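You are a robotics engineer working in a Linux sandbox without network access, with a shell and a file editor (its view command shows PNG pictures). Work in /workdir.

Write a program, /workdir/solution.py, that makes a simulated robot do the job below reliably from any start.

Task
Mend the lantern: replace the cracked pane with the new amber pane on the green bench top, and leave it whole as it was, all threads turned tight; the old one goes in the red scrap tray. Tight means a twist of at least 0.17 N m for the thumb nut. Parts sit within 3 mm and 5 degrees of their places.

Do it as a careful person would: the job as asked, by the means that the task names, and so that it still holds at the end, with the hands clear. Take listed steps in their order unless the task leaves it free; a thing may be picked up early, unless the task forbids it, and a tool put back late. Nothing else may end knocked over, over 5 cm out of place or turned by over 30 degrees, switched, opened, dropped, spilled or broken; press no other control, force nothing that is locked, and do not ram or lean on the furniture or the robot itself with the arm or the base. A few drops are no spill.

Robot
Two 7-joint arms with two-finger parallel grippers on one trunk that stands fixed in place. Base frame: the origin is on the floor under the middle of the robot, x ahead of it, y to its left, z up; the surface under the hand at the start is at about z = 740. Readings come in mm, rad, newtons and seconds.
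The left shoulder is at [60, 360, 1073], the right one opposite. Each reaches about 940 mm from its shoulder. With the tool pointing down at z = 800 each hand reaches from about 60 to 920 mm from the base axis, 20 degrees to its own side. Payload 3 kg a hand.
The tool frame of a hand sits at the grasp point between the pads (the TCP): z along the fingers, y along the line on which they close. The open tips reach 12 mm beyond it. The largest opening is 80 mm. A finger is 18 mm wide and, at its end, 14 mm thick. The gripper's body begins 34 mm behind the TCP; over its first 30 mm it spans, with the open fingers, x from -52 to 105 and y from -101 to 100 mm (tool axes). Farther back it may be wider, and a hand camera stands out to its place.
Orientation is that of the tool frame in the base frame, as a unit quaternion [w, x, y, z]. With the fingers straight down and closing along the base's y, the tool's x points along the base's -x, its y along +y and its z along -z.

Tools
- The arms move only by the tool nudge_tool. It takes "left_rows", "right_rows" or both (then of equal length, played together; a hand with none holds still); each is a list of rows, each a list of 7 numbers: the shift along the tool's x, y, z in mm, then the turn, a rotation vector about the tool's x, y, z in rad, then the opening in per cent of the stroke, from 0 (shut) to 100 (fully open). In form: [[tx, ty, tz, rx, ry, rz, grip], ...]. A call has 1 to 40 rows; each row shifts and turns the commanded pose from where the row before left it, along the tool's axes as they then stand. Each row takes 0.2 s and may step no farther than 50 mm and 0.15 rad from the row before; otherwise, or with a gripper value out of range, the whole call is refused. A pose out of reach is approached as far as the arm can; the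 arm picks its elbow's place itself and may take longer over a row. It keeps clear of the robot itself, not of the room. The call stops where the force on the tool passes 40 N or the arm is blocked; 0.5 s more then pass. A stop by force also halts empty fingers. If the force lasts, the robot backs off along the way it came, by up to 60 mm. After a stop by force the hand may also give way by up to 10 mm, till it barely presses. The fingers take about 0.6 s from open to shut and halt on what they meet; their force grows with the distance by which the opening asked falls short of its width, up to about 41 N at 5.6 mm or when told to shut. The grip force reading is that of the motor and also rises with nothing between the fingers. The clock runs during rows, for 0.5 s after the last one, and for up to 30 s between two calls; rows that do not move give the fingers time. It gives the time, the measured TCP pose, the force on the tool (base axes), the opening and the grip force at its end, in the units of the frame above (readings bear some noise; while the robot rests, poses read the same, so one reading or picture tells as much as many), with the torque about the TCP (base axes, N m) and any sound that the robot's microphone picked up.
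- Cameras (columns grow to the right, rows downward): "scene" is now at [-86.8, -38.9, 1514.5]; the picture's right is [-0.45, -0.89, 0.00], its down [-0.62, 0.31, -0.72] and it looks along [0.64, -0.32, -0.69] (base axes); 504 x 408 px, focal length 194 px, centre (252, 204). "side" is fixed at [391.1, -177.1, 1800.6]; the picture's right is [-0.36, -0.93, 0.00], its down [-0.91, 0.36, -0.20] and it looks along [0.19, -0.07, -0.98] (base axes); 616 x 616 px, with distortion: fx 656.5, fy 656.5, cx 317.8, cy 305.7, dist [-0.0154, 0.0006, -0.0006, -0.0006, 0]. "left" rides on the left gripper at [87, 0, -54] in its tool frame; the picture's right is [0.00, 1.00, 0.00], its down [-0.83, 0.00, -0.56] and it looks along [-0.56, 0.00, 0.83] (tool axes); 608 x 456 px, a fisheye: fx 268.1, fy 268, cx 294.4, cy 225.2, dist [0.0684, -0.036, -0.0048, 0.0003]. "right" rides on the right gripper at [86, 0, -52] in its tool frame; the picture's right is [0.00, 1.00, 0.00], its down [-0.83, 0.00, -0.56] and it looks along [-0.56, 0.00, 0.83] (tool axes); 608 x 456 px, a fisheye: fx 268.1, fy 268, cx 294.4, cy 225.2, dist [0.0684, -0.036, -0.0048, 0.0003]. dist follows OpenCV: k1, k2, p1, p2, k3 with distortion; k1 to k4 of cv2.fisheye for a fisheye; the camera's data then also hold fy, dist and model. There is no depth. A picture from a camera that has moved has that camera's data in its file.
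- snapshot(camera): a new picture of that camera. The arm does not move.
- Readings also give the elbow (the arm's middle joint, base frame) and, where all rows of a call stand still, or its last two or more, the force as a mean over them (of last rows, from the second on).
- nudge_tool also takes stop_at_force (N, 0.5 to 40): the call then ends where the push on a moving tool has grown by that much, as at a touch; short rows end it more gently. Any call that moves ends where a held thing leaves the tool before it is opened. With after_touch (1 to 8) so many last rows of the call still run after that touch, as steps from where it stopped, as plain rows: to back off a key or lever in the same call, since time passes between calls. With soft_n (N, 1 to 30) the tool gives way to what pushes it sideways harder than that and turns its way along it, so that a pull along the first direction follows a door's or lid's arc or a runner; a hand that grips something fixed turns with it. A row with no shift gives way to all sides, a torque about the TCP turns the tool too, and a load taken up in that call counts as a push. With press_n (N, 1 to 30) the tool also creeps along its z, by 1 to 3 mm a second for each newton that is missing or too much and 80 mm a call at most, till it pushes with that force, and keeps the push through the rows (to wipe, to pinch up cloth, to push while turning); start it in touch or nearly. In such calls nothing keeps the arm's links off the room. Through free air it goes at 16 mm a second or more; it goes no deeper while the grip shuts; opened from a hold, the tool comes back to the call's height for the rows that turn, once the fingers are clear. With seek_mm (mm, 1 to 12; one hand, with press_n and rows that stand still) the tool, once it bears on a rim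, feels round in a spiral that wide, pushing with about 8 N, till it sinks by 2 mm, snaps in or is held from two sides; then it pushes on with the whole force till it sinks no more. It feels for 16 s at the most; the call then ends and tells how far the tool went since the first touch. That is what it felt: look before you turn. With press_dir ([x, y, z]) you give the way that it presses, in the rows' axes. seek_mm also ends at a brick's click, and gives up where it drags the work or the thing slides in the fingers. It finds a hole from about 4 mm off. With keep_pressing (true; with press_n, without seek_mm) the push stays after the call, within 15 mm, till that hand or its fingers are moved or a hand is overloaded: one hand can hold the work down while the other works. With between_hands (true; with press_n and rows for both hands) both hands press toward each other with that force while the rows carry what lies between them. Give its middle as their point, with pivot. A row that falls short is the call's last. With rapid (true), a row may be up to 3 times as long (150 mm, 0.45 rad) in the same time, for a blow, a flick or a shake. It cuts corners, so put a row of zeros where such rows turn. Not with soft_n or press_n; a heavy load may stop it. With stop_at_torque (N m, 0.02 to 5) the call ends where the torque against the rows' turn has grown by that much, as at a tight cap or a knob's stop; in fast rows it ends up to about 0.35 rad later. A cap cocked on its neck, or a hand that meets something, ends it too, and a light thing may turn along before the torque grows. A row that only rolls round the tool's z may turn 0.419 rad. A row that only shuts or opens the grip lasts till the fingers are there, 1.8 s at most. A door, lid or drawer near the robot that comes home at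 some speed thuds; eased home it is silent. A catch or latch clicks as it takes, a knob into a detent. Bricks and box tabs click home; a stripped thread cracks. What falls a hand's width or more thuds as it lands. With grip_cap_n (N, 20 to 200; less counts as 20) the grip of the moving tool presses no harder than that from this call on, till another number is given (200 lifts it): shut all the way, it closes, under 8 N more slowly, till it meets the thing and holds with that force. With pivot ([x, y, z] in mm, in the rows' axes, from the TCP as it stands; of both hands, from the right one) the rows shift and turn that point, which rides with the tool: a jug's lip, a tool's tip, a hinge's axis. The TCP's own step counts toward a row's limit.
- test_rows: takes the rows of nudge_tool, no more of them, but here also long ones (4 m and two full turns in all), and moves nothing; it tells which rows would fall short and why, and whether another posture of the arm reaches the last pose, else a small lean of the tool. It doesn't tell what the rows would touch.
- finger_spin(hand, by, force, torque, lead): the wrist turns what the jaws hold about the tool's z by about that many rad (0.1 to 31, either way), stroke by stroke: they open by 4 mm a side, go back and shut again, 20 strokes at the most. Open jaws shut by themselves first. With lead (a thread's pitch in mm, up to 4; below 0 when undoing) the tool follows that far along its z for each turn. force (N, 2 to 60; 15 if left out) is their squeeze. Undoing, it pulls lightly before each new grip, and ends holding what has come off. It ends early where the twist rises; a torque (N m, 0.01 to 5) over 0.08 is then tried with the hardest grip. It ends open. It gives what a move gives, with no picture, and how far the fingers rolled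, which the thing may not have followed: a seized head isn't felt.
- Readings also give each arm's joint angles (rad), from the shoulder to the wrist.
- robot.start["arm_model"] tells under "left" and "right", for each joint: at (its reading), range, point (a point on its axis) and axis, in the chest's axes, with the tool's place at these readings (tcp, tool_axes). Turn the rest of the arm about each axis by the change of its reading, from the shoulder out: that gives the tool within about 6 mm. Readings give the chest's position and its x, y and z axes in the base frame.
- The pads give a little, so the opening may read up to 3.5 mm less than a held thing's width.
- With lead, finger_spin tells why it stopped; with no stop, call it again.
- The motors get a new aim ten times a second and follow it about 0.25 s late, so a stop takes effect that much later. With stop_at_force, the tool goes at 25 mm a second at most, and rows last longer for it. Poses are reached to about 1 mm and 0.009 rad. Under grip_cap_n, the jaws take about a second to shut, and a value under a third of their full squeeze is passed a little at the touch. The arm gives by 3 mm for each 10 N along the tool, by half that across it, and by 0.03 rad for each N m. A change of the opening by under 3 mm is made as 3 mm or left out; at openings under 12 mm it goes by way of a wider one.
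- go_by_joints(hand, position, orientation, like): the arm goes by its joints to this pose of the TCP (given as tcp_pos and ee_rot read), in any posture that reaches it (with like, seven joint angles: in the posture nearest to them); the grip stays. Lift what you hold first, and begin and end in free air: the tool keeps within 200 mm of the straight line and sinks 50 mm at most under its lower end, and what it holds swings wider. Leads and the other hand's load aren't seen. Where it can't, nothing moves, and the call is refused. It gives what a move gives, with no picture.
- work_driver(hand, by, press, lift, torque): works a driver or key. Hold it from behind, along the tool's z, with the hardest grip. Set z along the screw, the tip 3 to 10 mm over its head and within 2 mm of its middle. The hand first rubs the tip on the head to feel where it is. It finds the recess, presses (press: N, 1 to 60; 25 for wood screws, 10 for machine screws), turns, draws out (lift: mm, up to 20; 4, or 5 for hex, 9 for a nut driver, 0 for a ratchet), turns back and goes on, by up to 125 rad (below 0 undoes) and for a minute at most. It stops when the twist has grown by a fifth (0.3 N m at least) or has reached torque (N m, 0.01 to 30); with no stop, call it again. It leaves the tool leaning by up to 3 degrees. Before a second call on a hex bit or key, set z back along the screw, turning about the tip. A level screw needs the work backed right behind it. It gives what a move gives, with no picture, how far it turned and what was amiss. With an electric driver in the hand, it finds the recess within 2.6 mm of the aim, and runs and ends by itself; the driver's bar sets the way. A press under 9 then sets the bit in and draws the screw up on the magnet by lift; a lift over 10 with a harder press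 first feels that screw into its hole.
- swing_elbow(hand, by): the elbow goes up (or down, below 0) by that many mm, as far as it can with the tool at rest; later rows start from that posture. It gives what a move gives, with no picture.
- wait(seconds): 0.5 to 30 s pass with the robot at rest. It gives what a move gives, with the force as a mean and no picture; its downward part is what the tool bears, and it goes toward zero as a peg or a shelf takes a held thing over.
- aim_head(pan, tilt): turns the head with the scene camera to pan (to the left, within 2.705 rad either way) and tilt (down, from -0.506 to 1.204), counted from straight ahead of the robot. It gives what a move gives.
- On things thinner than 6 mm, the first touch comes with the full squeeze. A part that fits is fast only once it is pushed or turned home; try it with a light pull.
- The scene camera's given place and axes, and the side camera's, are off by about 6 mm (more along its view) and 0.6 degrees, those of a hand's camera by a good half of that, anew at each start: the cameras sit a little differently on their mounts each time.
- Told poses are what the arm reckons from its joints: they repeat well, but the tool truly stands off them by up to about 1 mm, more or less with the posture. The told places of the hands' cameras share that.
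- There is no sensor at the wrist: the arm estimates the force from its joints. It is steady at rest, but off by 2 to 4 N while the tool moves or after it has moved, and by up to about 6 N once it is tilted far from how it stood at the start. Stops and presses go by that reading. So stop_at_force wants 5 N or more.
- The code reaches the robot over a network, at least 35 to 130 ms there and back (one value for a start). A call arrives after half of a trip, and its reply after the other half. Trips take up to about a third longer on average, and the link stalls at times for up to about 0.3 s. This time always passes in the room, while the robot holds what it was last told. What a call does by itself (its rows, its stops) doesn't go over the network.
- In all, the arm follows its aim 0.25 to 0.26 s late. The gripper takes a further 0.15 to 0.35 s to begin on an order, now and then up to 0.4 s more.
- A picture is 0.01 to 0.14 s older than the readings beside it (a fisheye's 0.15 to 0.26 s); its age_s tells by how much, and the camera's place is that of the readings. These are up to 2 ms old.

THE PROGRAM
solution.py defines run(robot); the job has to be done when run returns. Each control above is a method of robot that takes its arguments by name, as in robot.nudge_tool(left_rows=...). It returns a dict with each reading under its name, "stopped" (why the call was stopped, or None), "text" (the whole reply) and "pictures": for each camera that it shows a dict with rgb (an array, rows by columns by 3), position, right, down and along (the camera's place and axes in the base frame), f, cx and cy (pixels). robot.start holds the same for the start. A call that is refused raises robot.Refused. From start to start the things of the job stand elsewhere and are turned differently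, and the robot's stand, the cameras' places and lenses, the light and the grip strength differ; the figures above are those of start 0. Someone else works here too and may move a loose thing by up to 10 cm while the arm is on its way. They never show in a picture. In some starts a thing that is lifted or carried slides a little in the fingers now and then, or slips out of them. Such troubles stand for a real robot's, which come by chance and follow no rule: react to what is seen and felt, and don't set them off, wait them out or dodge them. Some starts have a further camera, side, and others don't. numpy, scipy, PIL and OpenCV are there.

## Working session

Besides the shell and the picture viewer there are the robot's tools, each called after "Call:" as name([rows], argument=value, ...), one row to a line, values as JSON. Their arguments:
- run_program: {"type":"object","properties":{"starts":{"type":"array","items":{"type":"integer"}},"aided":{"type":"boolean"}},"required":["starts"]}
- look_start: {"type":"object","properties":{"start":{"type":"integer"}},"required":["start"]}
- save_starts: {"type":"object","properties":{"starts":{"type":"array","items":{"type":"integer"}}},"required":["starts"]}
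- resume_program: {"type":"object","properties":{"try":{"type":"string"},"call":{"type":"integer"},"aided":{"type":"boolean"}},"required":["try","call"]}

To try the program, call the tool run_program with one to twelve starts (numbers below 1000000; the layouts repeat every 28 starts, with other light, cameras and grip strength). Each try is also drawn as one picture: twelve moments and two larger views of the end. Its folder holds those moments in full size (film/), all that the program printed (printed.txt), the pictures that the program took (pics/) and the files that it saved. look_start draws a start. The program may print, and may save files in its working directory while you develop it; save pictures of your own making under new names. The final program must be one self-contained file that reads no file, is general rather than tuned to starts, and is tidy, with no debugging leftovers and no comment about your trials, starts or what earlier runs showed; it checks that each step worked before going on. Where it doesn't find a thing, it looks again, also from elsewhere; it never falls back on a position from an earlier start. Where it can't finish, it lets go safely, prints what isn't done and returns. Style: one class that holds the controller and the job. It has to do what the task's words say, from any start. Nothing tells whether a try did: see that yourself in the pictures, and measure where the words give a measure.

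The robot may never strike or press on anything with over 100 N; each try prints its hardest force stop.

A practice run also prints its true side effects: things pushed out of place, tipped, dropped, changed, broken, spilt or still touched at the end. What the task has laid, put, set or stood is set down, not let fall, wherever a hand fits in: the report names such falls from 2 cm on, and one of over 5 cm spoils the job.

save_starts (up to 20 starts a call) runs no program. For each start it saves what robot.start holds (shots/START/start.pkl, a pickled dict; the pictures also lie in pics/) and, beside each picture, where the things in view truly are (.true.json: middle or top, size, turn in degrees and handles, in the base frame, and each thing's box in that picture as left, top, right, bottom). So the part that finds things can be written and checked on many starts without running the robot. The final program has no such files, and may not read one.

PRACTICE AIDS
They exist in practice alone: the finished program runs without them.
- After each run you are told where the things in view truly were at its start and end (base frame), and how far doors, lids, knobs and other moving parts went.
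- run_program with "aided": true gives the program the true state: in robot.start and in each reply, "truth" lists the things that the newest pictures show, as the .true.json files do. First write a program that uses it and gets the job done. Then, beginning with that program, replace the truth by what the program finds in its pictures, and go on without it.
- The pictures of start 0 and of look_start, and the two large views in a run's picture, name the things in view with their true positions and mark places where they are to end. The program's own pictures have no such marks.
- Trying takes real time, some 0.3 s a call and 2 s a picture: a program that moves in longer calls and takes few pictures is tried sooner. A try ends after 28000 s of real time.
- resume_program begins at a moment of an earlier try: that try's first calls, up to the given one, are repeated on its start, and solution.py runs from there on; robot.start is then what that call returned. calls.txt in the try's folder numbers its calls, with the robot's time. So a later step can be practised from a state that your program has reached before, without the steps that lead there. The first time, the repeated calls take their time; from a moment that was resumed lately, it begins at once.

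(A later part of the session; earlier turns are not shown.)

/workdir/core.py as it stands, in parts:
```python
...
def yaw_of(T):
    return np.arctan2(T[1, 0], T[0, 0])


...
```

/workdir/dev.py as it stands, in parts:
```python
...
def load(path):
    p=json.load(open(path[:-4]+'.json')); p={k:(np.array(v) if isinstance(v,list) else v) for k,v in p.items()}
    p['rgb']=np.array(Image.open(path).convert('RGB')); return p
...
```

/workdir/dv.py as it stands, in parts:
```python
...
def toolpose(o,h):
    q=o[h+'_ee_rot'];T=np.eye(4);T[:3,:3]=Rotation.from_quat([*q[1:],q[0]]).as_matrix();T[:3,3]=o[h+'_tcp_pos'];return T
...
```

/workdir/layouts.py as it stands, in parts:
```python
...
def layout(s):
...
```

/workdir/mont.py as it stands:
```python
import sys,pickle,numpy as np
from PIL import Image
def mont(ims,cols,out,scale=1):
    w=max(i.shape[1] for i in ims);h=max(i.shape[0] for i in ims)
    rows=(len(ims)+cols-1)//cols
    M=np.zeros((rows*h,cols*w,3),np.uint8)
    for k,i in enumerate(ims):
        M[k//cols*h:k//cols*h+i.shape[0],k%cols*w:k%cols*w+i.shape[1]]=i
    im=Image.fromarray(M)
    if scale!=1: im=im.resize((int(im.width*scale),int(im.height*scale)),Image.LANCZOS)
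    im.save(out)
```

```bash
cd /workdir; cat src/c_vision.py; cat dv.py
```

```text
# --------------------------------------------------------------------------------- vision

def thing(solids, T):
    return Record(solids=solids, T=T)


def make_view(picture, mount=np.eye(4), hidden_by=()):
    """A picture with its colours scaled to the bench top's, and the camera that took it."""
    rgb = picture["rgb"].astype(np.float32)
    soft = cv2.GaussianBlur(rgb, (0, 0), 1.5)[::3, ::3].reshape(-1, 3) + 1
    red, green, blue = np.log(soft).T
    bench = soft[(2 * green - red - blue > 0.3) & (green > red + 0.05) & (green > blue) & (soft[:, 1] > 40)]
    if len(bench) > 100:
        rgb *= PALETTE[0, 0] / np.median(bench[bench[:, 1] >= np.median(bench[:, 1])], 0)
    told = np.eye(4)
    told[:3] = np.stack([picture[k] for k in ("right", "down", "along", "position")], 1)
    return Record(rgb=cv2.GaussianBlur(rgb, (0, 0), 0.7), told=told, T=told @ mount, hidden_by=list(hidden_by),
                  focal=np.array([picture["f"], picture.get("fy", picture["f"])]),
                  centre=np.array([picture["cx"], picture["cy"]]),
                  dist=picture["dist"] if picture.get("model") == "fisheye" else None)


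def lens(view, angle):
    """How far from the centre, in focal lengths, a ray at this angle to the axis is imaged."""
    if view.dist is None:
        return np.tan(np.minimum(angle, 1.5))
    return angle * np.polyval([*view.dist[::-1], 1.0], np.minimum(angle, 1.3) ** 2)


def project(view, points, T=None):
    T = view.T if T is None else T
    local = (points - T[:3, 3]) @ T[:3, :3]
    radius = np.hypot(local[..., 0], local[..., 1]) + 1e-9
    scale = lens(view, np.arctan2(radius, local[..., 2])) / radius
    return local[..., :2] * scale[..., None] * view.focal + view.centre


def rays_through(view, pixels):
    flat = (pixels - view.centre) / view.focal
    table = np.linspace(0, 1.45, 300)
    angle = np.interp(np.linalg.norm(flat, axis=-1), lens(view, table), table)[..., None]
    return np.concatenate([unit(flat) * np.sin(angle), np.cos(angle)], -1) @ view.T[:3, :3].T


def in_picture(view, pixels, margin=3):
    rows, columns = view.rgb.shape[:2]
    inside = ((pixels > margin) & (pixels < (columns - margin, rows - margin))).all(-1)
    if view.dist is not None:
        inside &= np.linalg.norm((pixels - view.centre) / view.focal, axis=-1) < 1.1
    return inside


def sample(image, pixels):
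    pixels = pixels.astype(np.float32)
    return cv2.remap(image, pixels[..., 0], pixels[..., 1], cv2.INTER_LINEAR)


def cast(origin, rays, things):
    """For each ray the distance to the first solid, its material and whether its top is hit."""
    depth = np.full(len(rays), np.inf)
    material = np.zeros(len(rays), int)
    top = np.zeros(len(rays), bool)
    for item in things:
        start = carry_points(inverse(item.T), origin)
        way = rays @ item.T[:3, :3] + 1e-12
        for s in item.solids:
            o = start - s.middle
            a, b = (-s.half - o) / way, (s.half - o) / way
            near, far = np.minimum(a, b), np.maximum(a, b)
            if s.round:
                square = (way[:, :2] ** 2).sum(1)
                middle = -(way[:, :2] @ o[:2]) / square
                spread = middle ** 2 - (o[:2] @ o[:2] - s.half[0] ** 2) / square
                spread = np.where(spread > 0, np.sqrt(np.abs(spread)), -1e6)
                near[:, :2], far[:, :2] = (middle - spread)[:, None], (middle + spread)[:, None]
            enter = near.max(1)
            hit = (enter < far.min(1)) & (enter > 0) & (enter < depth)
            depth[hit], material[hit], top[hit] = enter[hit], s.material, (near[:, 2] == enter)[hit]
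    return depth, material, top


def edge_points(solids, eye):
    """Points along the solids' edges and outlines as seen from eye, and the edges' directions."""
    points, directions = [], []

    def line(middle, axis, half):
        count = max(2, int(half / 1.5))
        direction = np.eye(3)[axis]
        points.append(middle + np.outer((np.arange(count) + 0.5) / count * 2 - 1, direction * half))
        directions.append(np.tile(direction, (count, 1)))

    for s in solids:
        if s.sharp and s.round:
            around = np.linspace(0, 2 * np.pi, int(8 + 3 * s.half[0]), endpoint=False)
            outward = np.stack([np.cos(around), np.sin(around), 0 * around], 1)
            toward = eye - s.middle
            graze = np.arccos(min(1.0, s.half[0] / (np.hypot(*toward[:2]) + 1e-9)))
            for sign in (-1, 1):
                points.append(s.middle + outward * s.half[0] + sign * s.half[2] * UP)
                directions.append(np.cross(UP, outward))
                line(s.middle + heading(bearing(toward) + sign * graze) * s.half[0], 2, s.half[2])
        elif s.sharp:
            for axis in range(3):
                for signs in ((0, 1, 1), (0, 1, -1), (0, -1, 1), (0, -1, -1)):
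                    line(s.middle + np.roll(signs, axis) * s.half, axis, s.half[axis])
    return np.concatenate(points), np.concatenate(directions)


def find_edges(view, item, others, reach):
    """Look, up to reach pixels across each visible edge of the item, for the change of colour
    that is due there. Gives the model points, the pixels found, their normals and weights."""
    eye = view.T[:3, 3]
    points, directions = edge_points(item.solids, carry_points(inverse(item.T), eye))
    world = carry_points(item.T, points)
    pixels = project(view, world)
    along = project(view, carry_points(item.T, points + directions)) - pixels
    normals = unit(along)[:, ::-1] * (1, -1)
    sides = np.concatenate([pixels - normals, pixels + normals])
    hits = cast(eye, rays_through(view, sides), [item, *others, *view.hidden_by])
    depth, material, top = (h.reshape(2, -1) for h in hits)
    distance = np.linalg.norm(world - eye, axis=1)
    own = cast(eye, unit(world - eye), [item, *others, *view.hidden_by])[0] > distance - 1.0
    change = np.diff(PALETTE[material, top.astype(int)], axis=0)[0]
    keep = (own & np.isfinite(depth).any(0) & (np.linalg.norm(change, axis=1) > 25)
            & (material != MATERIALS.index("hand")).all(0) & in_picture(view, pixels, reach + 2))
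    points, pixels, normals, change = points[keep], pixels[keep], normals[keep], unit(change[keep])
    if not keep.any():
        return points, pixels, normals, np.zeros(0)
    offsets = np.arange(-reach - 1.5, reach + 1.6, 0.5)
    profile = (sample(view.rgb, pixels[:, None] + normals[:, None] * offsets[:, None]) * change[:, None]).sum(-1)
    slope, offsets = profile[:, 4:] - profile[:, :-4], offsets[2:-2]
    peak = (slope[:, 1:-1] >= slope[:, :-2]) & (slope[:, 1:-1] > slope[:, 2:])
    merit = peak * np.sqrt(np.maximum(slope[:, 1:-1], 0)) / (1 + (offsets[1:-1] / reach) ** 2)
    best = merit.argmax(1) + 1
    before, here, after = (slope[np.arange(len(best)), best + k] for k in (-1, 0, 1))
    shift = offsets[best] + 0.25 * np.clip((after - before) / np.maximum(2 * here - before - after, 1e-6), -1, 1)
    weights = np.clip((here - 5) / 20, 0, 1) * (merit.max(1) > 0)
    return points, pixels + normals * shift[:, None], normals, weights


def fit(item, views, others=(), play=(20, 20, 0, 0, 0, 0.3), reaches=(8, 5, 3, 2, 2), mount_play=(0,) * 6):
    """Move the item, and with mount_play also the camera on its mount, till the edges agree.
    play is how far each of the six freedoms may be off. Gives the pose, the share of the
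    edges that were found where they are due, and their number."""
    spread = np.array([*play, *mount_play], float)
    free = np.flatnonzero(spread)
    first, mount = item.T, inverse(views[0].told) @ views[0].T
    state = np.zeros(12)

    def misses(s, found):
        T, camera = first @ pose(s[:3], s[3:6]), mount @ pose(s[6:9], s[9:])
        return np.concatenate([((project(v, carry_points(T, points), v.told @ camera) - pixels) * normals).sum(1)
                               for v, (points, pixels, normals, _) in zip(views, found)])

    for reach in reaches:
        placed = thing(item.solids, first @ pose(state[:3], state[3:6]))
        found = [find_edges(view, placed, others, reach) for view in views]
        weights = np.concatenate([f[3] for f in found])
        if (weights > 0).sum() < 8:
            return Record(T=first, share=0.0, count=0)
        for _ in range(3):
            miss = misses(state, found)
            slopes = np.stack([(misses(state + np.eye(12)[k] * spread[k] * 1e-3, found) - miss) * 1e3 for k in free], 1)
            trust = weights / (1 + (miss / (0.3 * reach)) ** 2)
            normal = slopes.T @ (slopes * trust[:, None]) + np.eye(len(free))
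            state[free] -= spread[free] * np.linalg.solve(normal, slopes.T @ (trust * miss) + state[free] / spread[free])
        for view in views:
            view.T = view.told @ mount @ pose(state[6:9], state[9:])
    agreed = (np.abs(misses(state, found)) < 1.0) & (weights > 0)
    return Record(T=first @ pose(state[:3], state[3:6]), share=agreed.mean(), count=int(agreed.sum()))


def likeness(view, material):
    """For each pixel 1 where it has the material's colour and -1 where it has not."""
    rgb = view.rgb + 8
    traits = np.log(rgb[..., 0] / rgb[..., 1]), np.log(rgb[..., 2] / rgb[..., 1]), view.rgb.mean(-1)
    inside = [(trait > low) & (trait < high) for trait, (low, high) in zip(traits, TINTS[material])]
    return np.all(inside, 0).astype(np.float32) * 2 - 1


def plan_view(view, image, level, middle, cells, step, others=()):
    """The image laid onto a level plane, 2 * cells + 1 across; 0 where the plane can't be seen."""
    ticks = np.arange(-cells, cells + 1) * step
    points = np.stack([*np.meshgrid(middle[0] + ticks, middle[1] + ticks), np.full((len(ticks),) * 2, level)], -1)
    pixels = project(view, points)
    sight = points.reshape(-1, 3) - view.T[:3, 3]
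    clear = cast(view.T[:3, 3], unit(sight), [*view.hidden_by, *others])[0] > np.linalg.norm(sight, axis=1) - 3
    return sample(image, pixels) * (in_picture(view, pixels) & clear.reshape(pixels.shape[:2]))


def top_marks(solids, rim=8.0):
    """A pattern for search: the tops of these solids have their colour, what lies around them has not."""
    marks = []
    for material, level in sorted({(s.material, s.middle[2] + s.half[2]) for s in solids}):
        group = [s for s in solids if (s.material, s.middle[2] + s.half[2]) == (material, level)]
        ticks = np.arange(-110, 110.1, 2.0)
        points = np.stack(np.meshgrid(ticks, ticks), -1).reshape(-1, 2)
        outside = np.min([np.linalg.norm(points - s.middle[:2], axis=1) - s.half[0] if s.round
                          else (np.abs(points - s.middle[:2]) - s.half[:2]).max(1) for s in group], 0)
        marks += [(MATERIALS[material], level, points[(outside < 0) & (outside > -2 * rim)], 1),
                  (MATERIALS[material], level, points[(outside > 1.5) & (outside < 1.5 + rim)], -1)]
    return marks


def search(views, marks, around, radius, yaws, others=(), step=2.5, count=3):
    """The best places for a pattern near the point around, whose z is the height of the part's
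    foot. marks holds (material, height, points, 1 for is or -1 for is not). Gives (score, pose)."""
    extent = int(max(np.linalg.norm(points, axis=1).max() for _, _, points, _ in marks) / step) + 1
    cells = int(radius / step) + extent
    maps = {}
    for material, level, _, _ in marks:
        if (material, level) not in maps:
            maps[material, level] = np.mean([plan_view(v, likeness(v, material), around[2] + level, around, cells, step, others)
                                             for v in views], 0, np.float32)
    scores = []
    for yaw in yaws:
        kernels = {key: np.zeros((2 * extent + 1,) * 2, np.float32) for key in maps}
        for material, level, points, sign in marks:
            at = np.round(points @ upright(0, 0, 0, yaw)[:2, :2].T / step).astype(int) + extent
            np.add.at(kernels[material, level], (at[:, 1], at[:, 0]), sign / len(points) / len(marks))
        scores.append(sum(cv2.matchTemplate(maps[key], kernels[key], cv2.TM_CCORR) for key in maps))
    scores, best = np.array(scores), []
    for _ in range(count):
        k, row, column = np.unravel_index(scores.argmax(), scores.shape)
        x, y = around[:2] + (np.array([column, row]) + extent - cells) * step
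        best.append((float(scores[k, row, column]), upright(x, y, around[2], yaws[k])))
        scores[:, max(0, row - 8):row + 9, max(0, column - 8):column + 9] = -1
    return best

import pickle,sys,time
sys.path.insert(0,'/workdir')
from core import *
from mont import mont
np.set_printoptions(suppress=True,precision=3,linewidth=200)
def toolpose(o,h):
    q=o[h+'_ee_rot'];T=np.eye(4);T[:3,:3]=Rotation.from_quat([*q[1:],q[0]]).as_matrix();T[:3,3]=o[h+'_tcp_pos'];return T
def lview(l,h,mount=np.eye(4)):
    return make_view(l['pic'],mount,[thing(hand_solids(l['o'][h+'_gripper_width']),toolpose(l['o'],h))])
def tpose(t):
    return upright(*t['centre'][:2],t['centre'][2]-t['size'][2]/2,np.radians(t['yaw']))
def tget(truth,name): return [t for t in truth if t['name']==name and 'centre' in t]
def overlay(view,item,others=(),k=2,reach=2,crop=None,outline=False):
    im=cv2.resize(np.clip(view.rgb*1.3,0,255).astype(np.uint8),None,fx=k,fy=k,interpolation=cv2.INTER_CUBIC)
    if outline:
        H,W=im.shape[:2];px=(np.stack(np.meshgrid(np.arange(W),np.arange(H)),-1).reshape(-1,2)+.5)/k-.5
        d,m,t=cast(view.T[:3,3],rays_through(view,px),[item,*others,*view.hidden_by]);lab=(m*2+t).reshape(H,W)
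        e=(lab!=np.roll(lab,1,0))|(lab!=np.roll(lab,1,1));im[e]=(0,255,255)
    else:
        pts,px,n,w=find_edges(view,item,others,reach)
        if len(pts):
            q=project(view,carry_points(item.T,pts));e=np.abs(((q-px)*n).sum(1))
            for a,b,ww,ee in zip(q,px,w,e):
                c=(0,0,255) if ww<=0 else (0,255,0) if ee<.5 else (255,255,0) if ee<1 else (255,0,0)
                cv2.circle(im,tuple(int(v) for v in np.round((a+.5)*k-.5)),1,c,-1)
    if crop is not None:
        c=project(view,carry_points(item.T,[0,0,crop[0]]))*k;r=crop[1]*k
        im=cv2.getRectSubPix(im,(2*r,2*r),(float(round(c[0])),float(round(c[1]))))
    return im
def walls(skip=None):
    out=[]
    for k,(x,y) in enumerate([(0,-52),(52,0),(0,52),(-52,0)]):
        if k!=skip: out.append(solid('amber',(-42,42) if x==0 else (x-2.5,x+2.5),(-42,42) if y==0 else (y-2.5,y+2.5),(12,99)))
    return out
CLOSED=BODY+walls()+moved(FRAME,(0,0,100))+moved(ROOF,(0,0,114))+sum([moved(NUT,(x,y,120)) for x,y in STUDS],[])
```

```bash
cd /workdir; cat t10.py; cat t4.py; cat xlib.py; cat layouts.py
```

```text
from dv import *
from layouts import layout
CL=top_marks(moved(ROOF[:1],(0,0,114))+sum([moved(NUT[:1],(x,y,120)) for x,y in STUDS],[]))
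TR=top_marks([solid('red',(-85,85),(-75,75),(0,25))])
PN=top_marks(PANE+RACK)
def leaflet_marks():
    def row(u,h,dn=0): u=np.atleast_1d(u); return np.stack([u,-68+0.268*h+dn+0*u],1)
    along=np.linspace(-205,205,60);ends=np.r_[-207:-200:3,201:208:3];past=np.r_[-226:-213:3,214:227:3]
    m=[('white',4,row(along,4),1),('bench',0,row(along,0,-6),1),('bench',4,row(along,4),-1),('white',283,row(along,283),1)]
    for h in(40,120):
        m+=[('white',h,row(ends,h),1),('white',h,row(past,h),-1)]
    return m
LF=leaflet_marks()
for s in range(28):
    st=pickle.load(open(f'shots/{s}/start.pkl','rb'));L=layout(s)
    out=f'{s:2d}';t=time.time()
    for h in('left','right'):
        v=make_view(st['pictures'][h],hidden_by=[thing(hand_solids(80),toolpose(st,h))])
        c=np.array([*st[h+'_tcp_pos'][:2],740.])+[100,0,0]
        b=search([v],CL,c,400,np.radians(np.arange(0,180,6)),step=4)
        T=tpose(L['white lantern']);out+=f' |{h[0]} {b[0][0]:.2f} {b[1][0]:.2f} e{gap(b[0][1],T):4.0f} {np.degrees(wrapped(yaw_of(b[0][1])-yaw_of(T),np.pi)):4.0f}'
        if (h=='left')==(T[1,3]>0):
            for n,M,z,st_ in(('red scrap tray',TR,0,4),('new',PN,8,2.5),('leaflet',LF,0,4)):
                b=search([v],M,c+[0,0,z],400,np.radians(np.arange(0,180,6) if n!='leaflet' else np.arange(-150,0,3)),step=st_)
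                if n in L:
                    T=tpose(L[n]);out+=f' [{n[:3]} {b[0][0]:.2f} {b[1][0]:.2f} e{gap(b[0][1],T):4.0f} {np.degrees(wrapped(yaw_of(b[0][1])-yaw_of(T),np.pi)):4.0f}]'
    print(out,round(time.time()-t,1))
from dv import *
for s in (0,4,9,15,18,20,23,24):
    L=pickle.load(open(f'runs/009_start{s}/log.pkl','rb'));h='right' if s in(0,15,20,23) else 'left'
    L=[l for l in L if l['tag'] in('a','b','c','d1','e','f','g','h')]
    T=tpose(tget(L[0]['truth'],'white lantern')[0])
    V=[lview(l,h) for l in L]
    t=time.time()
    r=fit(thing(CLOSED,T),V,play=(20,20,0,0,0,.3),reaches=(12,8,8,5,3,2,2),mount_play=(4,4,8,.01,.01,.01))
    M=inverse(V[0].told)@V[0].T
    print(s,T[:3,3],r.T[:3,3],np.degrees(yaw_of(r.T)-yaw_of(T)).round(2),round(r.share,2),r.count,M[:3,3],turn_between(np.eye(4),M),round(time.time()-t,1))
    print('   ',[(tuple((fit(thing(CLOSED,r.T),[v]).T[:2,3]-r.T[:2,3]).round(1).tolist())) for v in V])
    np.save(f'my/mount{s}.npy',M)
    if s==0: mont([overlay(v,thing(CLOSED,r.T),crop=(100,150)) for v in V[:8]]+[overlay(V[0],thing(CLOSED,r.T),k=1,outline=True)],3,'my/m.png')
import numpy as np, os, json, pickle
from scipy.spatial.transform import Rotation as Rot
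np.set_printoptions(suppress=True,precision=3,linewidth=200)
def quat(q): return Rot.from_quat([q[1],q[2],q[3],q[0]]).as_matrix()
def down(yaw,pitch=0):
    R=np.array([[-1.,0,0],[0,1,0],[0,0,-1]])
    return Rot.from_euler('z',yaw).as_matrix()@R@Rot.from_euler('y',pitch).as_matrix()
def rz(a): return Rot.from_euler('z',a).as_matrix()
class X:
    def __init__(s,r,h='right'):
        s.r=r; s.o=r.start; s.h=h; s.cmd={k:s.pose(k) for k in('left','right')}; s.g={k:min(100,s.o[k+'_gripper_width']/.8) for k in('left','right')}
    def pose(s,h=None):
        h=h or s.h
        return np.array(s.o[h+'_tcp_pos']),quat(s.o[h+'_ee_rot'])
    def sync(s,h=None):
        h=h or s.h; s.cmd[h]=s.pose(h)
    def rep(s,tag,h=None):
        h=h or s.h;o=s.o
        p1,R1=s.pose(h);p,R=s.cmd[h]
        print(f"[{o['time_s']}] {tag} p",p1.round(1),'err',(p1-p).round(1),Rot.from_matrix(R1@R.T).as_rotvec().round(3),'F',o[h+'_contact_force'],'M',o[h+'_moment'],'w',o[h+'_gripper_width'],'gf',o[h+'_grasp_force'],'|',o['stopped'])
        known=('left','right','time_s','chest','head')
        for l in o['text'].split('\n'):
            if not l.startswith(known): print('     >>',l)
    def go(s,p=None,R=None,g=None,step=40,h=None,tag='go',hold=0,**k):
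        h=h or s.h
        p0,R0=s.cmd[h]; p=p0 if p is None else np.array(p,float); R=R0 if R is None else R
        if g is not None: s.g[h]=g
        rv=Rot.from_matrix(R0.T@R).as_rotvec()
        n=max(1,int(np.ceil(max(np.linalg.norm(p-p0)/step,np.linalg.norm(rv)/.14))))
        rows=[];Rc=R0
        for i in range(n):
            rows.append(list(Rc.T@(p-p0)/n)+list(rv/n)+[s.g[h]]); Rc=Rc@Rot.from_rotvec(rv/n).as_matrix()
        rows+=[[0]*6+[s.g[h]]]*hold
        s.o=s.r.nudge_tool(**{h+'_rows':[[float(v) for v in r] for r in rows]},**k)
        s.cmd[h]=(p,R)
        s.rep(tag,h)
        if s.o['stopped']: s.sync(h)
        return s.o
    def by(s,d,**k): return s.go(s.cmd[k.get('h') or s.h][0]+np.array(d,float),**k)
    def spin(s,**k):
        s.o=s.r.finger_spin(hand=s.h,**k); s.rep('spin'+str(k)); s.sync(); s.g[s.h]=min(100,s.o[s.h+'_gripper_width']/.8)
    def snap(s,cam=None,show=()):
        o=s.r.snapshot(camera=cam or s.h)
        for t in o.get('truth',[]):
            if any(k in t['name'] for k in show): print('     T',t['name'],t.get('centre'),t.get('yaw'),t.get('tilt'),t.get('foot_top_z'))
        return o
def roll(a,dz,g):
    m=int(np.ceil(abs(a)/0.418)); return [[0,0,dz/m,0,0,a/m,g]]*m
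def call(x,r,tag,**k):
    x.o=x.r.nudge_tool(**{x.h+'_rows':[[float(v) for v in q] for q in r]},**k); x.sync(); x.rep(tag); x.g[x.h]=r[-1][6]
def q7(x): return x.o[x.h+'_joint angles'][6]
def tr(x,name,near=None):
    T=[t for t in x.snap()['truth'] if t['name']==name and 'centre' in t]
    if near is not None: T.sort(key=lambda t:np.linalg.norm(np.array(t['centre'])[:2]-near[:2]))
    print('   T',T[0]); return T[0]
class Q(X):
    def __init__(s,r,h='right'):
        super().__init__(r,h); s.log=[]
    def rep(s,tag,h=None): pass
    def brief(s,tag,txt=False):
        o=s.o;h=s.h
        print(f"[{o['time_s']:.0f}]",tag,np.round(o[h+'_tcp_pos'],1),'F',o[h+'_contact_force'],'M',o[h+'_moment'],'w',o[h+'_gripper_width'],'STOP' if o['stopped'] else '')
        if txt:
            for l in o['text'].split('\n'):
                if not l.startswith(('left','right','time_s','chest','head')): print('  >>',l[:300])
    def shot(s,tag,show=()):
        o=s.r.snapshot(camera=s.h); s.log.append(dict(tag=tag,pic=o['pictures'][s.h],o={k:v for k,v in s.o.items() if k!='pictures'},truth=o['truth']))
        pickle.dump(s.log,open('log.pkl','wb'))
        for t in o['truth']:
            if t['name'] in show and 'centre' in t: print('    ',t['name'],t['centre'],t['yaw'],t['tilt'])
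        return o['truth']
import json,glob,pickle,numpy as np
def layout(s):
    L={'nuts':set()}
    for f in glob.glob(f'/workdir/shots/{s}/pics/*.true.json'):
        for t in json.load(open(f))['things']:
            n=t['name']
            if 'centre' not in t: continue
            if n=='thumb nut': L['nuts'].add(tuple(t['centre']))
            elif n=='amber pane':
                if t['centre'][2]<793: L['new']=t
            else: L[n]=t
    return L
if __name__=='__main__':
  for s in range(28):
    L=layout(s)
    sh={'L':np.array([60,360]),'R':np.array([60,-360])}
    out=f'{s:2d} '
    if 'leaflet' in L:
        lf=L['leaflet'];a=np.radians(lf['yaw']);u=np.array([np.cos(a),np.sin(a)]);n=np.array([-u[1],u[0]])
        out+=' '.join(f"nut(u{(np.array(p[:2])-lf['centre'][:2])@u:5.0f} n{(np.array(p[:2])-lf['centre'][:2])@n:5.0f})" for p in sorted(L['nuts']))
    for k,v in sh.items():
        out+=f" |{k} nuts "+' '.join(f"{np.linalg.norm(np.array(p[:2])-v):.0f}" for p in L['nuts'])+f" new {np.linalg.norm(L['new']['centre'][:2]-v):.0f}"
        if 'red scrap tray' in L: out+=f" tray {np.linalg.norm(L['red scrap tray']['centre'][:2]-v):.0f}"
    print(out)
```

```bash
cd /workdir; cat > t11.py <<'EOF'
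from layouts import *
for s in range(28):
    L=layout(s)
    f=lambda n:(f"({L[n]['centre'][0]:4.0f},{L[n]['centre'][1]:5.0f},{L[n]['yaw']:5.0f})" if n in L else '-')
    print(s,'lan',f('white lantern'),'new',f('new'),'tray',f('red scrap tray'),'leaf',f('leaflet'),[k for k in L if k not in('nuts','white lantern','new','red scrap tray','leaflet')] if s==0 else '')
EOF
python t11.py; cat start0/pics/000_scene.true.json 2>/dev/null | head -c 1500; ls start0/pics shots/0/pics; python - <<'EOF'
import json
for t in json.load(open('/workdir/shots/0/pics/000_scene.true.json'))['things']: print(t)
EOF
```

```text
0 lan ( 621, -303,  -50) new ( 620, -505,  -90) tray ( 480, -520,  -90) leaf - ['lantern frame', 'lantern roof', 'cracked pane']
1 lan ( 561, -233, -142) new ( 620, -555,  -90) tray ( 480, -570,  -90) leaf ( 772,  -77,  -89) 
2 lan ( 512, -215,  -75) new ( 620, -555,  -90) tray ( 477, -440,  138) leaf ( 712, -220,  -85) 
3 lan ( 443, -189,  -93) new ( 520, -605,  -90) tray ( 502, -452,    9) leaf ( 696, -161,  -93) 
4 lan ( 613,  298, -113) new ( 866,   81,  -45) tray - leaf - 
5 lan ( 610,  149,  -65) new ( 866,  -60,  -45) tray ( 694, -102,  130) leaf ( 682,  389,  -41) 
6 lan ( 635, -247, -119) new ( 620, -555,  -90) tray ( 483, -490,  -20) leaf ( 825,  -91,  -90) 
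7 lan ( 422, -163, -131) new ( 520, -505,  -90) tray ( 392, -396,  174) leaf ( 686,  -42,  -93) 
8 lan ( 569,  240,  -90) new ( 866,   11,  -45) tray ( 699,  -25, -135) leaf ( 711,  419,  -38) 
9 lan ( 669,   48,  -33) new ( 866,  -60,  -45) tray ( 778, -170,  -45) leaf ( 670,  388,  -48) 
10 lan ( 616,  270,   -9) new ( 866,   11,  -45) tray - leaf ( 700,  452,  -44) 
11 lan ( 668,   91,  -89) new ( 866,   11,  -45) tray ( 778,  -99,  -45) leaf ( 697,  407,  -52) 
12 lan ( 594,  235,  -45) new ( 866,   81,  -45) tray ( 733,   30,  -41) leaf ( 679,  485,  -59) 
13 lan ( 635,  135,  -54) new ( 866,  -60,  -45) tray ( 778, -170,  -45) leaf ( 666,  402,  -40) 
14 lan ( 539, -212,  -75) new ( 570, -555,  -90) tray ( 445, -496,  168) leaf ( 734, -123,  -89) 
15 lan ( 593, -220,  -61) new ( 570, -605,  -90) tray ( 423, -524,  -47) leaf ( 769, -150,  -90) 
16 lan ( 528, -316, -106) new ( 620, -505,  -90) tray ( 480, -520,  -90) leaf ( 794, -144,  -91) 
17 lan ( 658,  233,   29) new ( 866,   81,  -45) tray ( 768,    6, -135) leaf ( 643,  506,  -43) 
18 lan ( 634,  257,  -36) new ( 902,  -25,  -45) tray - leaf ( 748,  407,  -42) 
19 lan ( 517,  338,  -55) new ( 866,   81,  -45) tray ( 660,  128,  149) leaf ( 707,  478,  -37) 
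20 lan ( 480, -256, -119) new ( 570, -605,  -90) tray ( 430, -620,  -90) leaf ( 667, -238,  -93) 
21 lan ( 588, -133,  -29) new ( 620, -505,  -90) tray ( 491, -456, -126) leaf ( 795,  -50,  -95) 
22 lan ( 440, -191,  -88) new ( 570, -505,  -90) tray ( 448, -467,  -14) leaf ( 703,  -61,  -79) 
23 lan ( 447, -340, -122) new ( 570, -555,  -90) tray ( 430, -570,  -90) leaf ( 713, -162,  -99) 
24 lan ( 707,   69,  -74) new ( 902,  -25,  -45) tray ( 813, -134,  -45) leaf ( 741,  317,  -51) 
25 lan ( 425, -257, -140) new ( 520, -605,  -90) tray ( 380, -620,  -90) leaf ( 673, -138,  -79) 
26 lan ( 591,  123,  -80) new ( 866,  -60,  -45) tray ( 718, -108,  179) leaf ( 667,  392,  -49) 
27 lan ( 586, -203,  -22) new ( 620, -505,  -90) tray ( 484, -415,  152) leaf ( 784,  -89,  -92) 
shots/0/pics:
000_left.json
000_left.png
000_left.true.json
000_right.json
000_right.png
000_right.true.json
000_scene.json
000_scene.png
000_scene.true.json
000_side.json
000_side.png
000_side.true.json

start0/pics:
000_left.json
000_left.png
000_right.json
000_right.png
000_scene.json
000_scene.png
000_side.json
000_side.png
{'name': 'white lantern', 'centre': [621.0, -303.0, 807.0], 'size': [136.0, 136.0, 134.0], 'yaw': -50.0, 'tilt': 0, 'foot_top_z': [740.0, 874.0], 'box': [220, 194, 253, 222]}
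{'name': 'amber pane', 'centre': [588.0, -264.0, 795.0], 'size': [93.0, 5.0, 87.0], 'yaw': 40.0, 'tilt': 0, 'foot_top_z': [752.0, 839.0], 'box': [224, 202, 239, 217]}
{'name': 'amber pane', 'centre': [620.0, -505.0, 791.0], 'size': [93.0, 5.0, 87.0], 'yaw': -90.0, 'tilt': 0, 'foot_top_z': [748.0, 835.0], 'box': [262, 184, 277, 199]}
{'name': 'lantern frame', 'centre': [621.0, -303.0, 847.0], 'size': [128.0, 128.0, 14.0], 'yaw': -50.0, 'tilt': 0, 'foot_top_z': [840.0, 854.0], 'box': [219, 192, 252, 208]}
{'name': 'lantern roof', 'centre': [621.0, -303.0, 878.0], 'size': [128.0, 128.0, 48.0], 'yaw': -50.0, 'tilt': 0, 'foot_top_z': [854.0, 902.0], 'box': [219, 184, 252, 206]}
{'name': 'thumb nut', 'centre': [548.0, -297.0, 871.0], 'size': [25.0, 25.0, 22.0], 'yaw': -50.0, 'tilt': 0, 'foot_top_z': [860.0, 882.0]}
{'name': 'thumb nut', 'centre': [695.0, -309.0, 871.0], 'size': [25.0, 25.0, 22.0], 'yaw': -50.0, 'tilt': 0, 'foot_top_z': [860.0, 882.0]}
{'name': 'cracked pane', 'centre': [582.0, -337.0, 795.0], 'size': [93.0, 5.0, 87.0], 'yaw': -50.0, 'tilt': 0, 'foot_top_z': [752.0, 839.0], 'box': [244, 198, 249, 214]}
{'name': 'red scrap tray', 'top': [480.0, -520.0, 744.0], 'size': [160.0, 140.0], 'yaw': -90.0}
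{'name': 'red scrap tray', 'centre': [480.0, -520.0, 752.0], 'size': [170.0, 150.0, 25.0], 'yaw': -90.0, 'tilt': 0, 'foot_top_z': [740.0, 765.0], 'box': [264, 198, 306, 228]}
```

View /workdir/start0/pics/000_side.png

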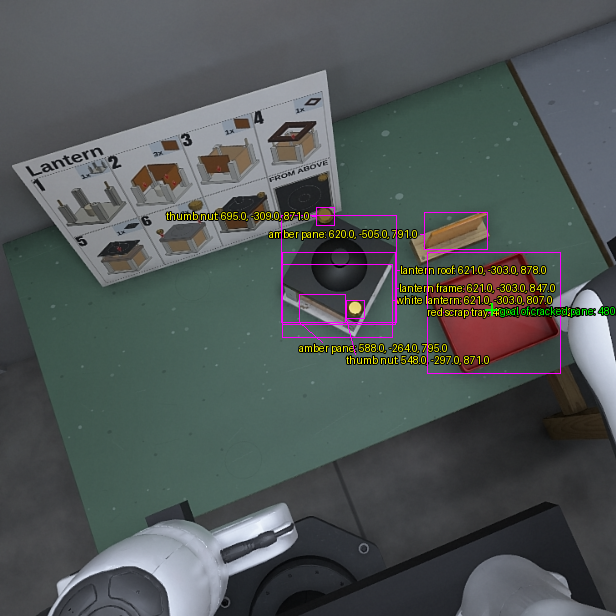

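View /workdir/start0/pics/000_scene.png

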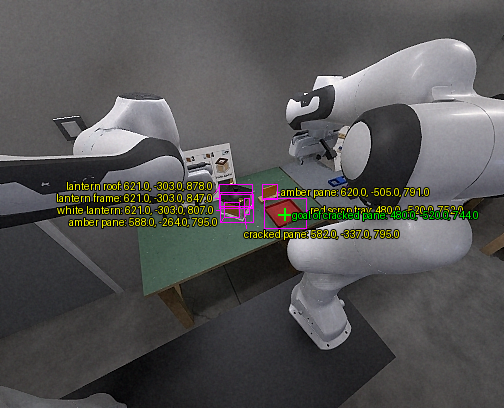

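```bash
cd /workdir; cat mont.py; python - <<'EOF'
import cv2,numpy as np,pickle
from mont import mont
ims=[]
for s,h in((0,'right'),(9,'left'),(24,'left'),(20,'right'),(4,'left'),(7,'right')):
    st=pickle.load(open(f'shots/{s}/start.pkl','rb'));ims.append(st['pictures'][h]['rgb']); print(s,st['left_tcp_pos'],st['right_tcp_pos'],st['left_ee_rot'],st['right_ee_rot'],st['left_joint angles'],st['right_joint angles'])
mont(ims,3,'my/m.png')
print(st.keys()); print(st['arm_model']['right'])
print(st['pictures']['right'].keys())
EOF
```

```text
import sys,pickle,numpy as np
from PIL import Image
def mont(ims,cols,out,scale=1):
    w=max(i.shape[1] for i in ims);h=max(i.shape[0] for i in ims)
    rows=(len(ims)+cols-1)//cols
    M=np.zeros((rows*h,cols*w,3),np.uint8)
    for k,i in enumerate(ims):
        M[k//cols*h:k//cols*h+i.shape[0],k%cols*w:k%cols*w+i.shape[1]]=i
    im=Image.fromarray(M)
    if scale!=1: im=im.resize((int(im.width*scale),int(im.height*scale)),Image.LANCZOS)
    im.save(out)
0 [333.7, -30.6, 1127.0] [417.9, -549.7, 1104.3] [0.0, 0.001, 1.0, 0.001] [0.0, -0.001, 1.0, 0.0] [0.869, -0.25, 0.082, 2.199, 0.021, 1.192, 0.941] [-0.473, -0.464, -0.014, 2.454, -0.007, 1.15, -0.482]
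9 [584.0, 293.8, 1116.4] [624.2, -187.8, 1127.1] [-0.001, 0.0, 1.0, 0.0] [0.0, 0.0, 1.0, 0.0] [0.093, -0.089, 0.033, 2.054, 0.003, 1.176, 0.124] [0.215, 0.094, 0.086, 1.806, -0.009, 1.241, 0.302]
24 [454.3, 270.7, 1129.9] [563.2, -269.6, 1042.3] [0.0, 0.0, 1.0, 0.0] [0.0, -0.002, 1.0, 0.0] [0.087, -0.483, 0.119, 2.402, 0.058, 1.222, 0.171] [0.094, -0.077, 0.082, 2.236, 0.007, 0.981, 0.169]
20 [549.4, -33.3, 1125.7] [426.3, -449.9, 1083.3] [0.0, 0.0, 1.0, 0.0] [0.0, 0.0, 1.0, 0.0] [0.607, 0.216, 0.079, 1.646, -0.017, 1.279, 0.689] [-0.227, -0.539, -0.014, 2.569, -0.007, 1.112, -0.234]
4 [351.2, 386.3, 1085.7] [408.1, -40.8, 1070.3] [0.0, 0.0, 1.0, 0.0] [-0.001, -0.001, 1.0, -0.001] [-0.068, -0.859, -0.017, 2.766, -0.016, 1.234, -0.077] [0.641, -0.222, 0.096, 2.318, 0.024, 1.047, 0.721]
7 [591.8, -14.7, 1076.3] [405.5, -532.3, 1105.1] [0.001, 0.0, 1.0, -0.001] [0.0, -0.001, 1.0, 0.0] [0.51, 0.312, 0.122, 1.641, -0.04, 1.19, 0.639] [-0.445, -0.527, -0.017, 2.503, -0.009, 1.166, -0.456]
dict_keys(['stopped', 'text', 'time_s', 'left_tcp_pos', 'left_ee_rot', 'left_contact_force', 'left_moment', 'left_gripper_width', 'left_grasp_force', 'left_joint angles', 'left_elbow', 'right_tcp_pos', 'right_ee_rot', 'right_contact_force', 'right_moment', 'right_gripper_width', 'right_grasp_force', 'right_joint angles', 'right_elbow', 'chest position', 'chest axes', 'head pan, tilt', 'pictures', 'arm_model'])
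{'at': [-0.44419, -0.52657, -0.01676, 2.5028, -0.0089, 1.16536, -0.45623], 'range': [[-2.86234, 2.86234], [-1.72788, 1.72788], [-2.86234, 2.86234], [0.10472, 3.03687], [-2.86234, 2.86234], [-0.57596, 3.12414], [-3.64774, 2.07694]], 'point': [[60.0, -360.0, 0.0], [60.0, -360.0, 0.0], [-83.4, -291.7, 273.2], [-19.6, -323.6, 314.6], [326.2, -493.7, 239.0], [326.2, -493.7, 239.0], [405.3, -532.4, 132.0]], 'axis': [[0.0, 0.0, 1.0], [0.4297, 0.903, 0.0], [-0.4538, 0.216, 0.8645], [0.4428, 0.8966, 0.0085], [0.8254, -0.4039, -0.3945], [0.4397, 0.8982, 0.0003], [0.0001, 0.0003, -1.0]], 'slides': [False, False, False, False, False, False, False], 'tcp': [405.3, -532.4, 32.0], 'tool_axes': [[-1.0, -0.0009, -0.0001], [-0.0009, 1.0, 0.0003], [0.0001, 0.0003, -1.0]]}
dict_keys(['position', 'right', 'down', 'along', 'f', 'cx', 'cy', 'fy', 'dist', 'model', 'age_s', 'rgb'])
```

View /workdir/my/m.png

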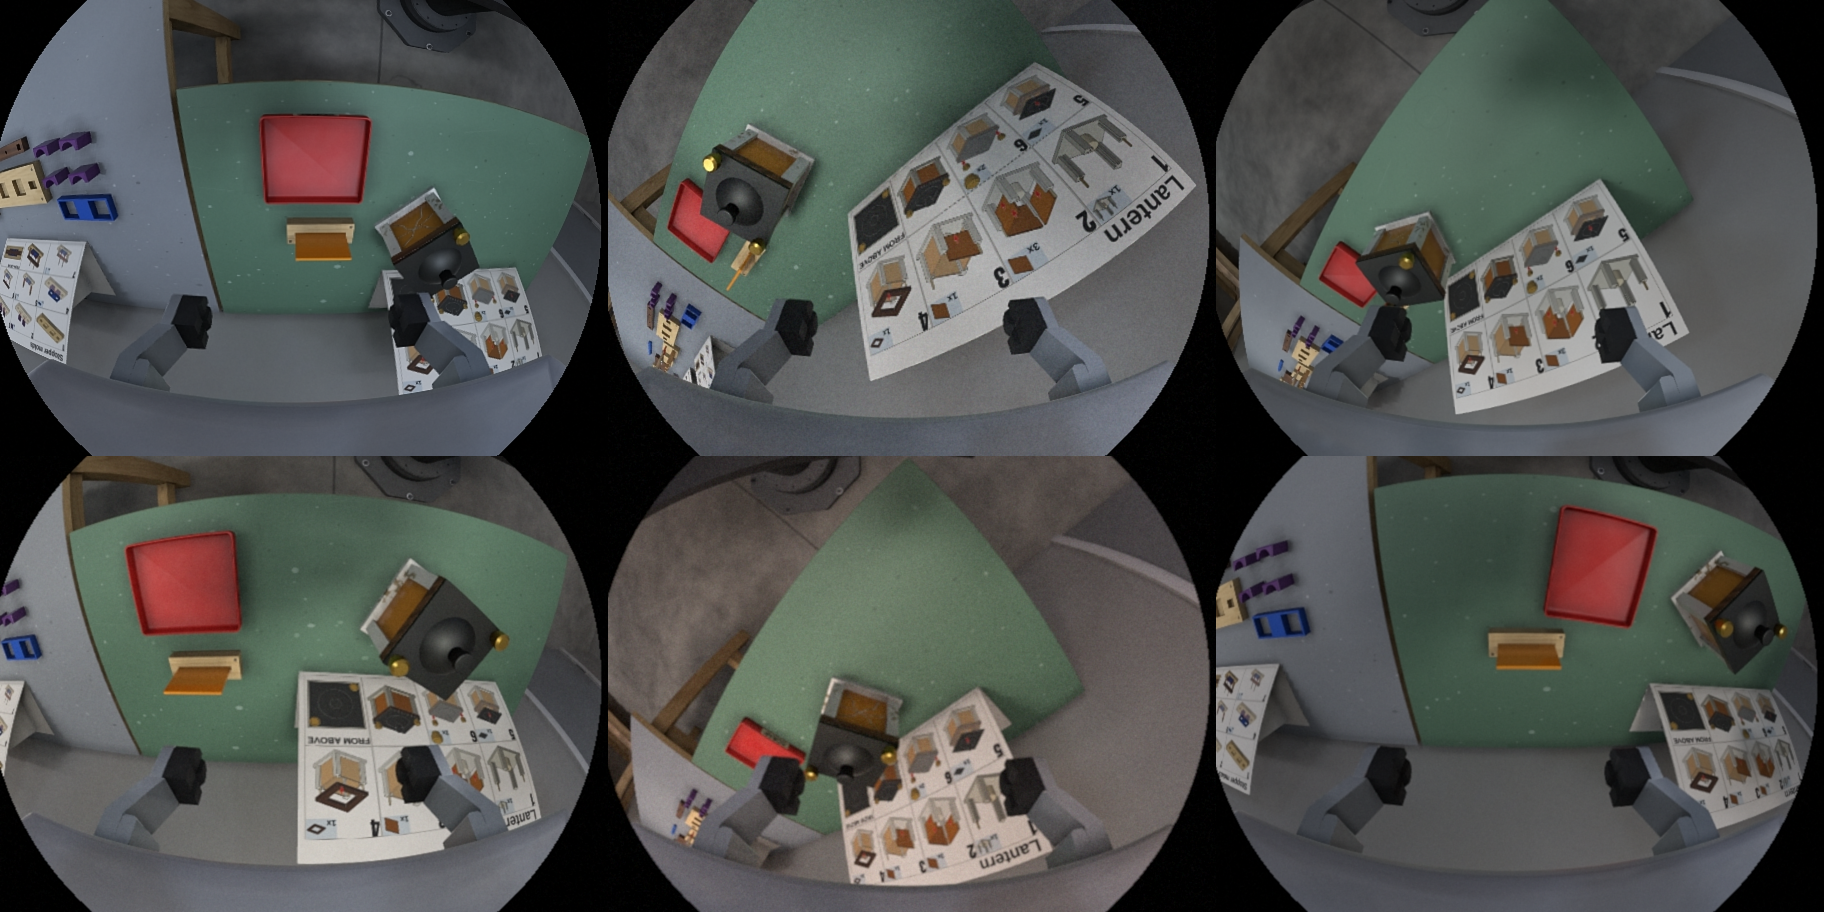

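```bash
cd /workdir; ls runs; ls runs/010_start0 | head; python - <<'EOF'
from dv import *
for r in ('010','011','012','019'):
    L=pickle.load(open(f'runs/{r}_start0/log.pkl','rb'))
    for l in L:
        T=toolpose(l['o'],'right');print(r,l['tag'],T[:3,3].round(0),np.degrees(yaw_of(T)).round(0),T[2,2].round(2),l['o']['right_gripper_width'],l['o']['right_joint angles'][6])
EOF
```

```text
003_start0
004_start0
005_start0
006_start0
007_start0
008_start0
009_start0
009_start15
009_start18
009_start20
009_start23
009_start24
009_start4
009_start9
010_start0
011_start0
012_start0
013_start0
014_start0
015_start0
016_start0
017_start0
018_start0
019_start0
020_start0
calls.txt
film
film.png
log.pkl
pics
printed.txt
solution.py
010 pane_above [ 581. -338.  940.] 131.0 -1.0 4.5 1.073
010 pane_near [ 581. -338.  924.] 131.0 -1.0 4.5 1.084
010 open [ 580. -338. 1017.] 131.0 -1.0 24.4 0.892
011 frame_pre [610. -90. 800.] 131.0 -1.0 44.5 1.752
011 frame_held [610. -90. 793.] 131.0 -1.0 23.5 1.758
011 frame_above [ 580. -339.  920.] 130.0 -1.0 23.5 1.107
011 frame_near [ 579. -339.  893.] 130.0 -1.0 23.5 1.169
011 frame_near2 [ 582. -339.  891.] 130.0 -1.0 23.5 1.183
011 frame_in [ 578. -339.  853.] 130.0 -1.0 23.5 1.257
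012 frame_on [ 578. -339.  943.] 130.0 -1.0 39.5 1.045
012 roof_pre [ 481. -140.  830.] -94.0 -1.0 63.6 -0.613
012 roof_held [ 481. -140.  821.] -94.0 -1.0 26.9 -0.592
012 roof_above [ 618. -306.  960.] -95.0 -1.0 26.9 -1.194
012 roof_near [ 618. -306.  922.] -95.0 -1.0 26.9 -1.136
012 roof_in [ 619. -306.  896.] -95.0 -1.0 26.9 -1.094
012 roof_on [ 618. -306.  955.] -95.0 -1.0 63.8 -1.192
012 nut_pre [ 439. -277.  800.] 180.0 -1.0 39.8 0.726
012 nut_held [ 439. -277.  796.] 180.0 -1.0 24.4 0.74
012 nut_above [ 544. -300.  930.] -65.0 -1.0 24.4 -1.822
012 nut_near [ 543. -299.  897.] -65.0 -1.0 24.4 -1.71
019 above [ 480. -518.  865.] 180.0 -0.79 4.5 0.89
019 touch [ 480. -518.  806.] 180.0 -0.79 4.5 1.047
019 open [ 480. -518.  807.] 180.0 -0.79 11.5 1.044
019 open [ 480. -518.  807.] 180.0 -0.79 23.5 1.044
019 open [ 480. -518.  807.] 180.0 -0.79 39.5 1.044
019 open [ 480. -518.  807.] 180.0 -0.79 59.6 1.044
019 open [ 480. -518.  806.] 180.0 -0.79 79.5 1.044
019 low [ 480. -513.  803.] 180.0 -0.79 79.5 1.058
019 back [ 480. -501.  803.] 180.0 -0.79 79.5 1.072
019 up [ 480. -501.  902.] 180.0 -0.79 79.5 0.75
```

```bash
cd /workdir; cat runs/007_start0/calls.txt | sed -n '105,128p' | cut -c1-220; cat runs/007_start0/printed.txt | tail -30 | cut -c1-260
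```

```text
105 197.7 s nudge_tool
106 198.6 s nudge_tool
107 198.6 s snapshot
108 199.8 s nudge_tool
109 202.7 s nudge_tool
110 202.8 s snapshot
111 203.9 s nudge_tool
112 204.0 s snapshot
113 205.1 s nudge_tool
114 205.1 s snapshot
115 208.2 s nudge_tool
116 208.2 s snapshot
117 209.4 s nudge_tool
118 209.5 s snapshot
119 210.7 s nudge_tool
120 210.7 s snapshot
121 213.3 s nudge_tool
122 213.3 s snapshot
123 214.1 s nudge_tool
124 215.0 s nudge_tool
125 215.1 s snapshot
     T lantern frame [621.0, -304.0, 847.0] -49.0 0 [840.0, 854.0]
[188.8] go p [ 581.4 -337.1  864.7] err [ 0.2  1.  -0.8] [ 0.005  0.006 -0.001] F [-1.0, 1.1, -0.7] M [-0.11, -0.08, -0.07] w 23.5 gf 41.0 | None
     T lantern frame [621.0, -304.0, 859.0] -49.0 0 [851.0, 866.0]
[190.2] go p [ 581.5 -337.5  895.5] err [0.3 0.6 0. ] [ 0.005  0.006 -0.001] F [-2.4, -0.7, -0.1] M [0.05, 0.0, -0.03] w 23.5 gf 41.0 | None
     T lantern frame [621.0, -304.0, 889.0] -49.0 0 [882.0, 897.0]
[191.0] go p [ 581.6 -337.8  935. ] err [ 0.4  0.3 -0.5] [ 0.005  0.006 -0.001] F [-1.1, -1.0, -0.8] M [0.11, 0.08, -0.14] w 23.5 gf 40.8 | None
[192.9] go p [611.9 -89.6 935.2] err [1.9 0.4 0.2] [ 0.005  0.006 -0.001] F [-1.4, -0.9, 0.7] M [0.02, -0.03, -0.11] w 23.5 gf 40.9 | None
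[194.5] go p [610.5 -88.3 770.3] err [0.5 1.7 0.3] [ 0.004  0.005 -0.001] F [-0.8, 1.0, 1.1] M [-0.18, 0.05, -0.05] w 23.5 gf 41.3 | None
     T lantern frame [650.0, -55.0, 764.0] -49.0 0 [757.0, 771.0]
[196.5] go p [610.3 -88.6 753.1] err [0.3 1.4 8.1] [ 0.009  0.005 -0.001] F [-1.5, 1.0, 2.6] M [-0.09, -0.07, -0.07] w 23.5 gf 40.4 | stopped in row 7 (right hand): the force on the tool changed by as much as was asked; the commanded pose now lies on the row's
     >> stopped in row 7 (right hand): the force on the tool changed by as much as was asked; the commanded pose now lies on the row's line, as far along as the tool got
[197.7] go p [610.3 -88.6 753. ] err [ 0.   0.  -0.1] [-0.002  0.001  0.   ] F [-1.2, 1.3, 0.9] M [-0.07, -0.03, -0.02] w 43.4 gf 0.1 | None
[198.6] go p [610.6 -88.6 813.2] err [0.3 0.  0.1] [0. 0. 0.] F [-2.0, 0.3, 0.3] M [-0.21, -0.03, -0.02] w 43.4 gf 0.1 | None
     T lantern frame [650.0, -55.0, 747.0] -49.0 0 [740.0, 754.0]
[199.8] go p [610.7 -87.6 932.2] err [ 0.4  1.  -0.9] [-0.003 -0.001  0.   ] F [-0.2, -0.8, 0.6] M [-0.02, 0.19, -0.16] w 43.4 gf 0.0 | None
[202.7] go p [ 620.2 -302.8  950.7] err [-0.2  1.2  0.7] [-0.004  0.     0.004] F [-0.6, 0.7, 1.0] M [-0.1, 0.0, -0.17] w 79.5 gf 0.0 | None
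     T white lantern [621.0, -304.0, 807.0] -49.0 0 [740.0, 874.0]
     T lantern frame [650.0, -55.0, 747.0] -49.0 0 [740.0, 754.0]
     T lantern roof [481.0, -140.0, 764.0] -49.0 0 [740.0, 788.0]
[203.9] go p [ 665.8 -264.   890.8] err [0.1 0.6 0.8] [-0.007  0.002 -0.002] F [-2.3, -0.3, 1.6] M [0.05, -0.12, 0.0] w 79.5 gf 0.1 | None
[205.1] go p [ 620.3 -303.8  891.1] err [-0.1  0.2  1.1] [-0.006 -0.    -0.002] F [0.0, -0.2, -0.2] M [0.01, 0.01, -0.01] w 79.5 gf 0.0 | None
[208.2] go p [ 580.7 -337.1  901.1] err [-0.5  1.   1.1] [-0.006  0.001 -0.003] F [-0.6, 1.0, 0.7] M [-0.15, 0.07, -0.15] w 23.8 gf 0.2 | None
[209.4] go p [ 580.9 -337.3  830. ] err [-0.3  0.8  1. ] [-0.005  0.002 -0.002] F [-1.9, 0.8, 1.0] M [0.0, -0.1, -0.12] w 23.8 gf 0.0 | None
[210.7] go p [ 580.9 -337.8  830. ] err [-0.3  0.3  1. ] [-0.005  0.002 -0.002] F [-1.8, 0.7, 1.2] M [0.02, -0.1, -0.03] w 4.5 gf 40.6 | None
     T cracked pane [581.0, -338.0, 795.0] -49.0 0 [752.0, 839.0]
[213.3] go p [ 580.6 -337.3  929.5] err [-0.6  0.8  0.5] [-0.006  0.001 -0.003] F [-1.4, -1.0, -0.4] M [0.12, 0.04, -0.04] w 4.5 gf 40.4 | None
     T white lantern [621.0, -304.0, 807.0] -49.0 0 [740.0, 874.0]
     T cracked pane [581.0, -338.0, 895.0] -49.0 0 [852.0, 939.0]
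[214.1] go p [ 581.3 -336.9  939.8] err [0.1 1.2 0.8] [-0.006  0.001 -0.003] F [-1.4, -0.3, 0.0] M [0.06, 0.09, -0.17] w 4.5 gf 40.5 | None
[215.0] go p [ 607.4 -366.8  940.9] err [0.  1.5 0.9] [-0.005  0.002 -0.001] F [-1.0, -0.3, 1.3] M [0.03, -0.1, -0.11] w 4.5 gf 40.5 | None
```

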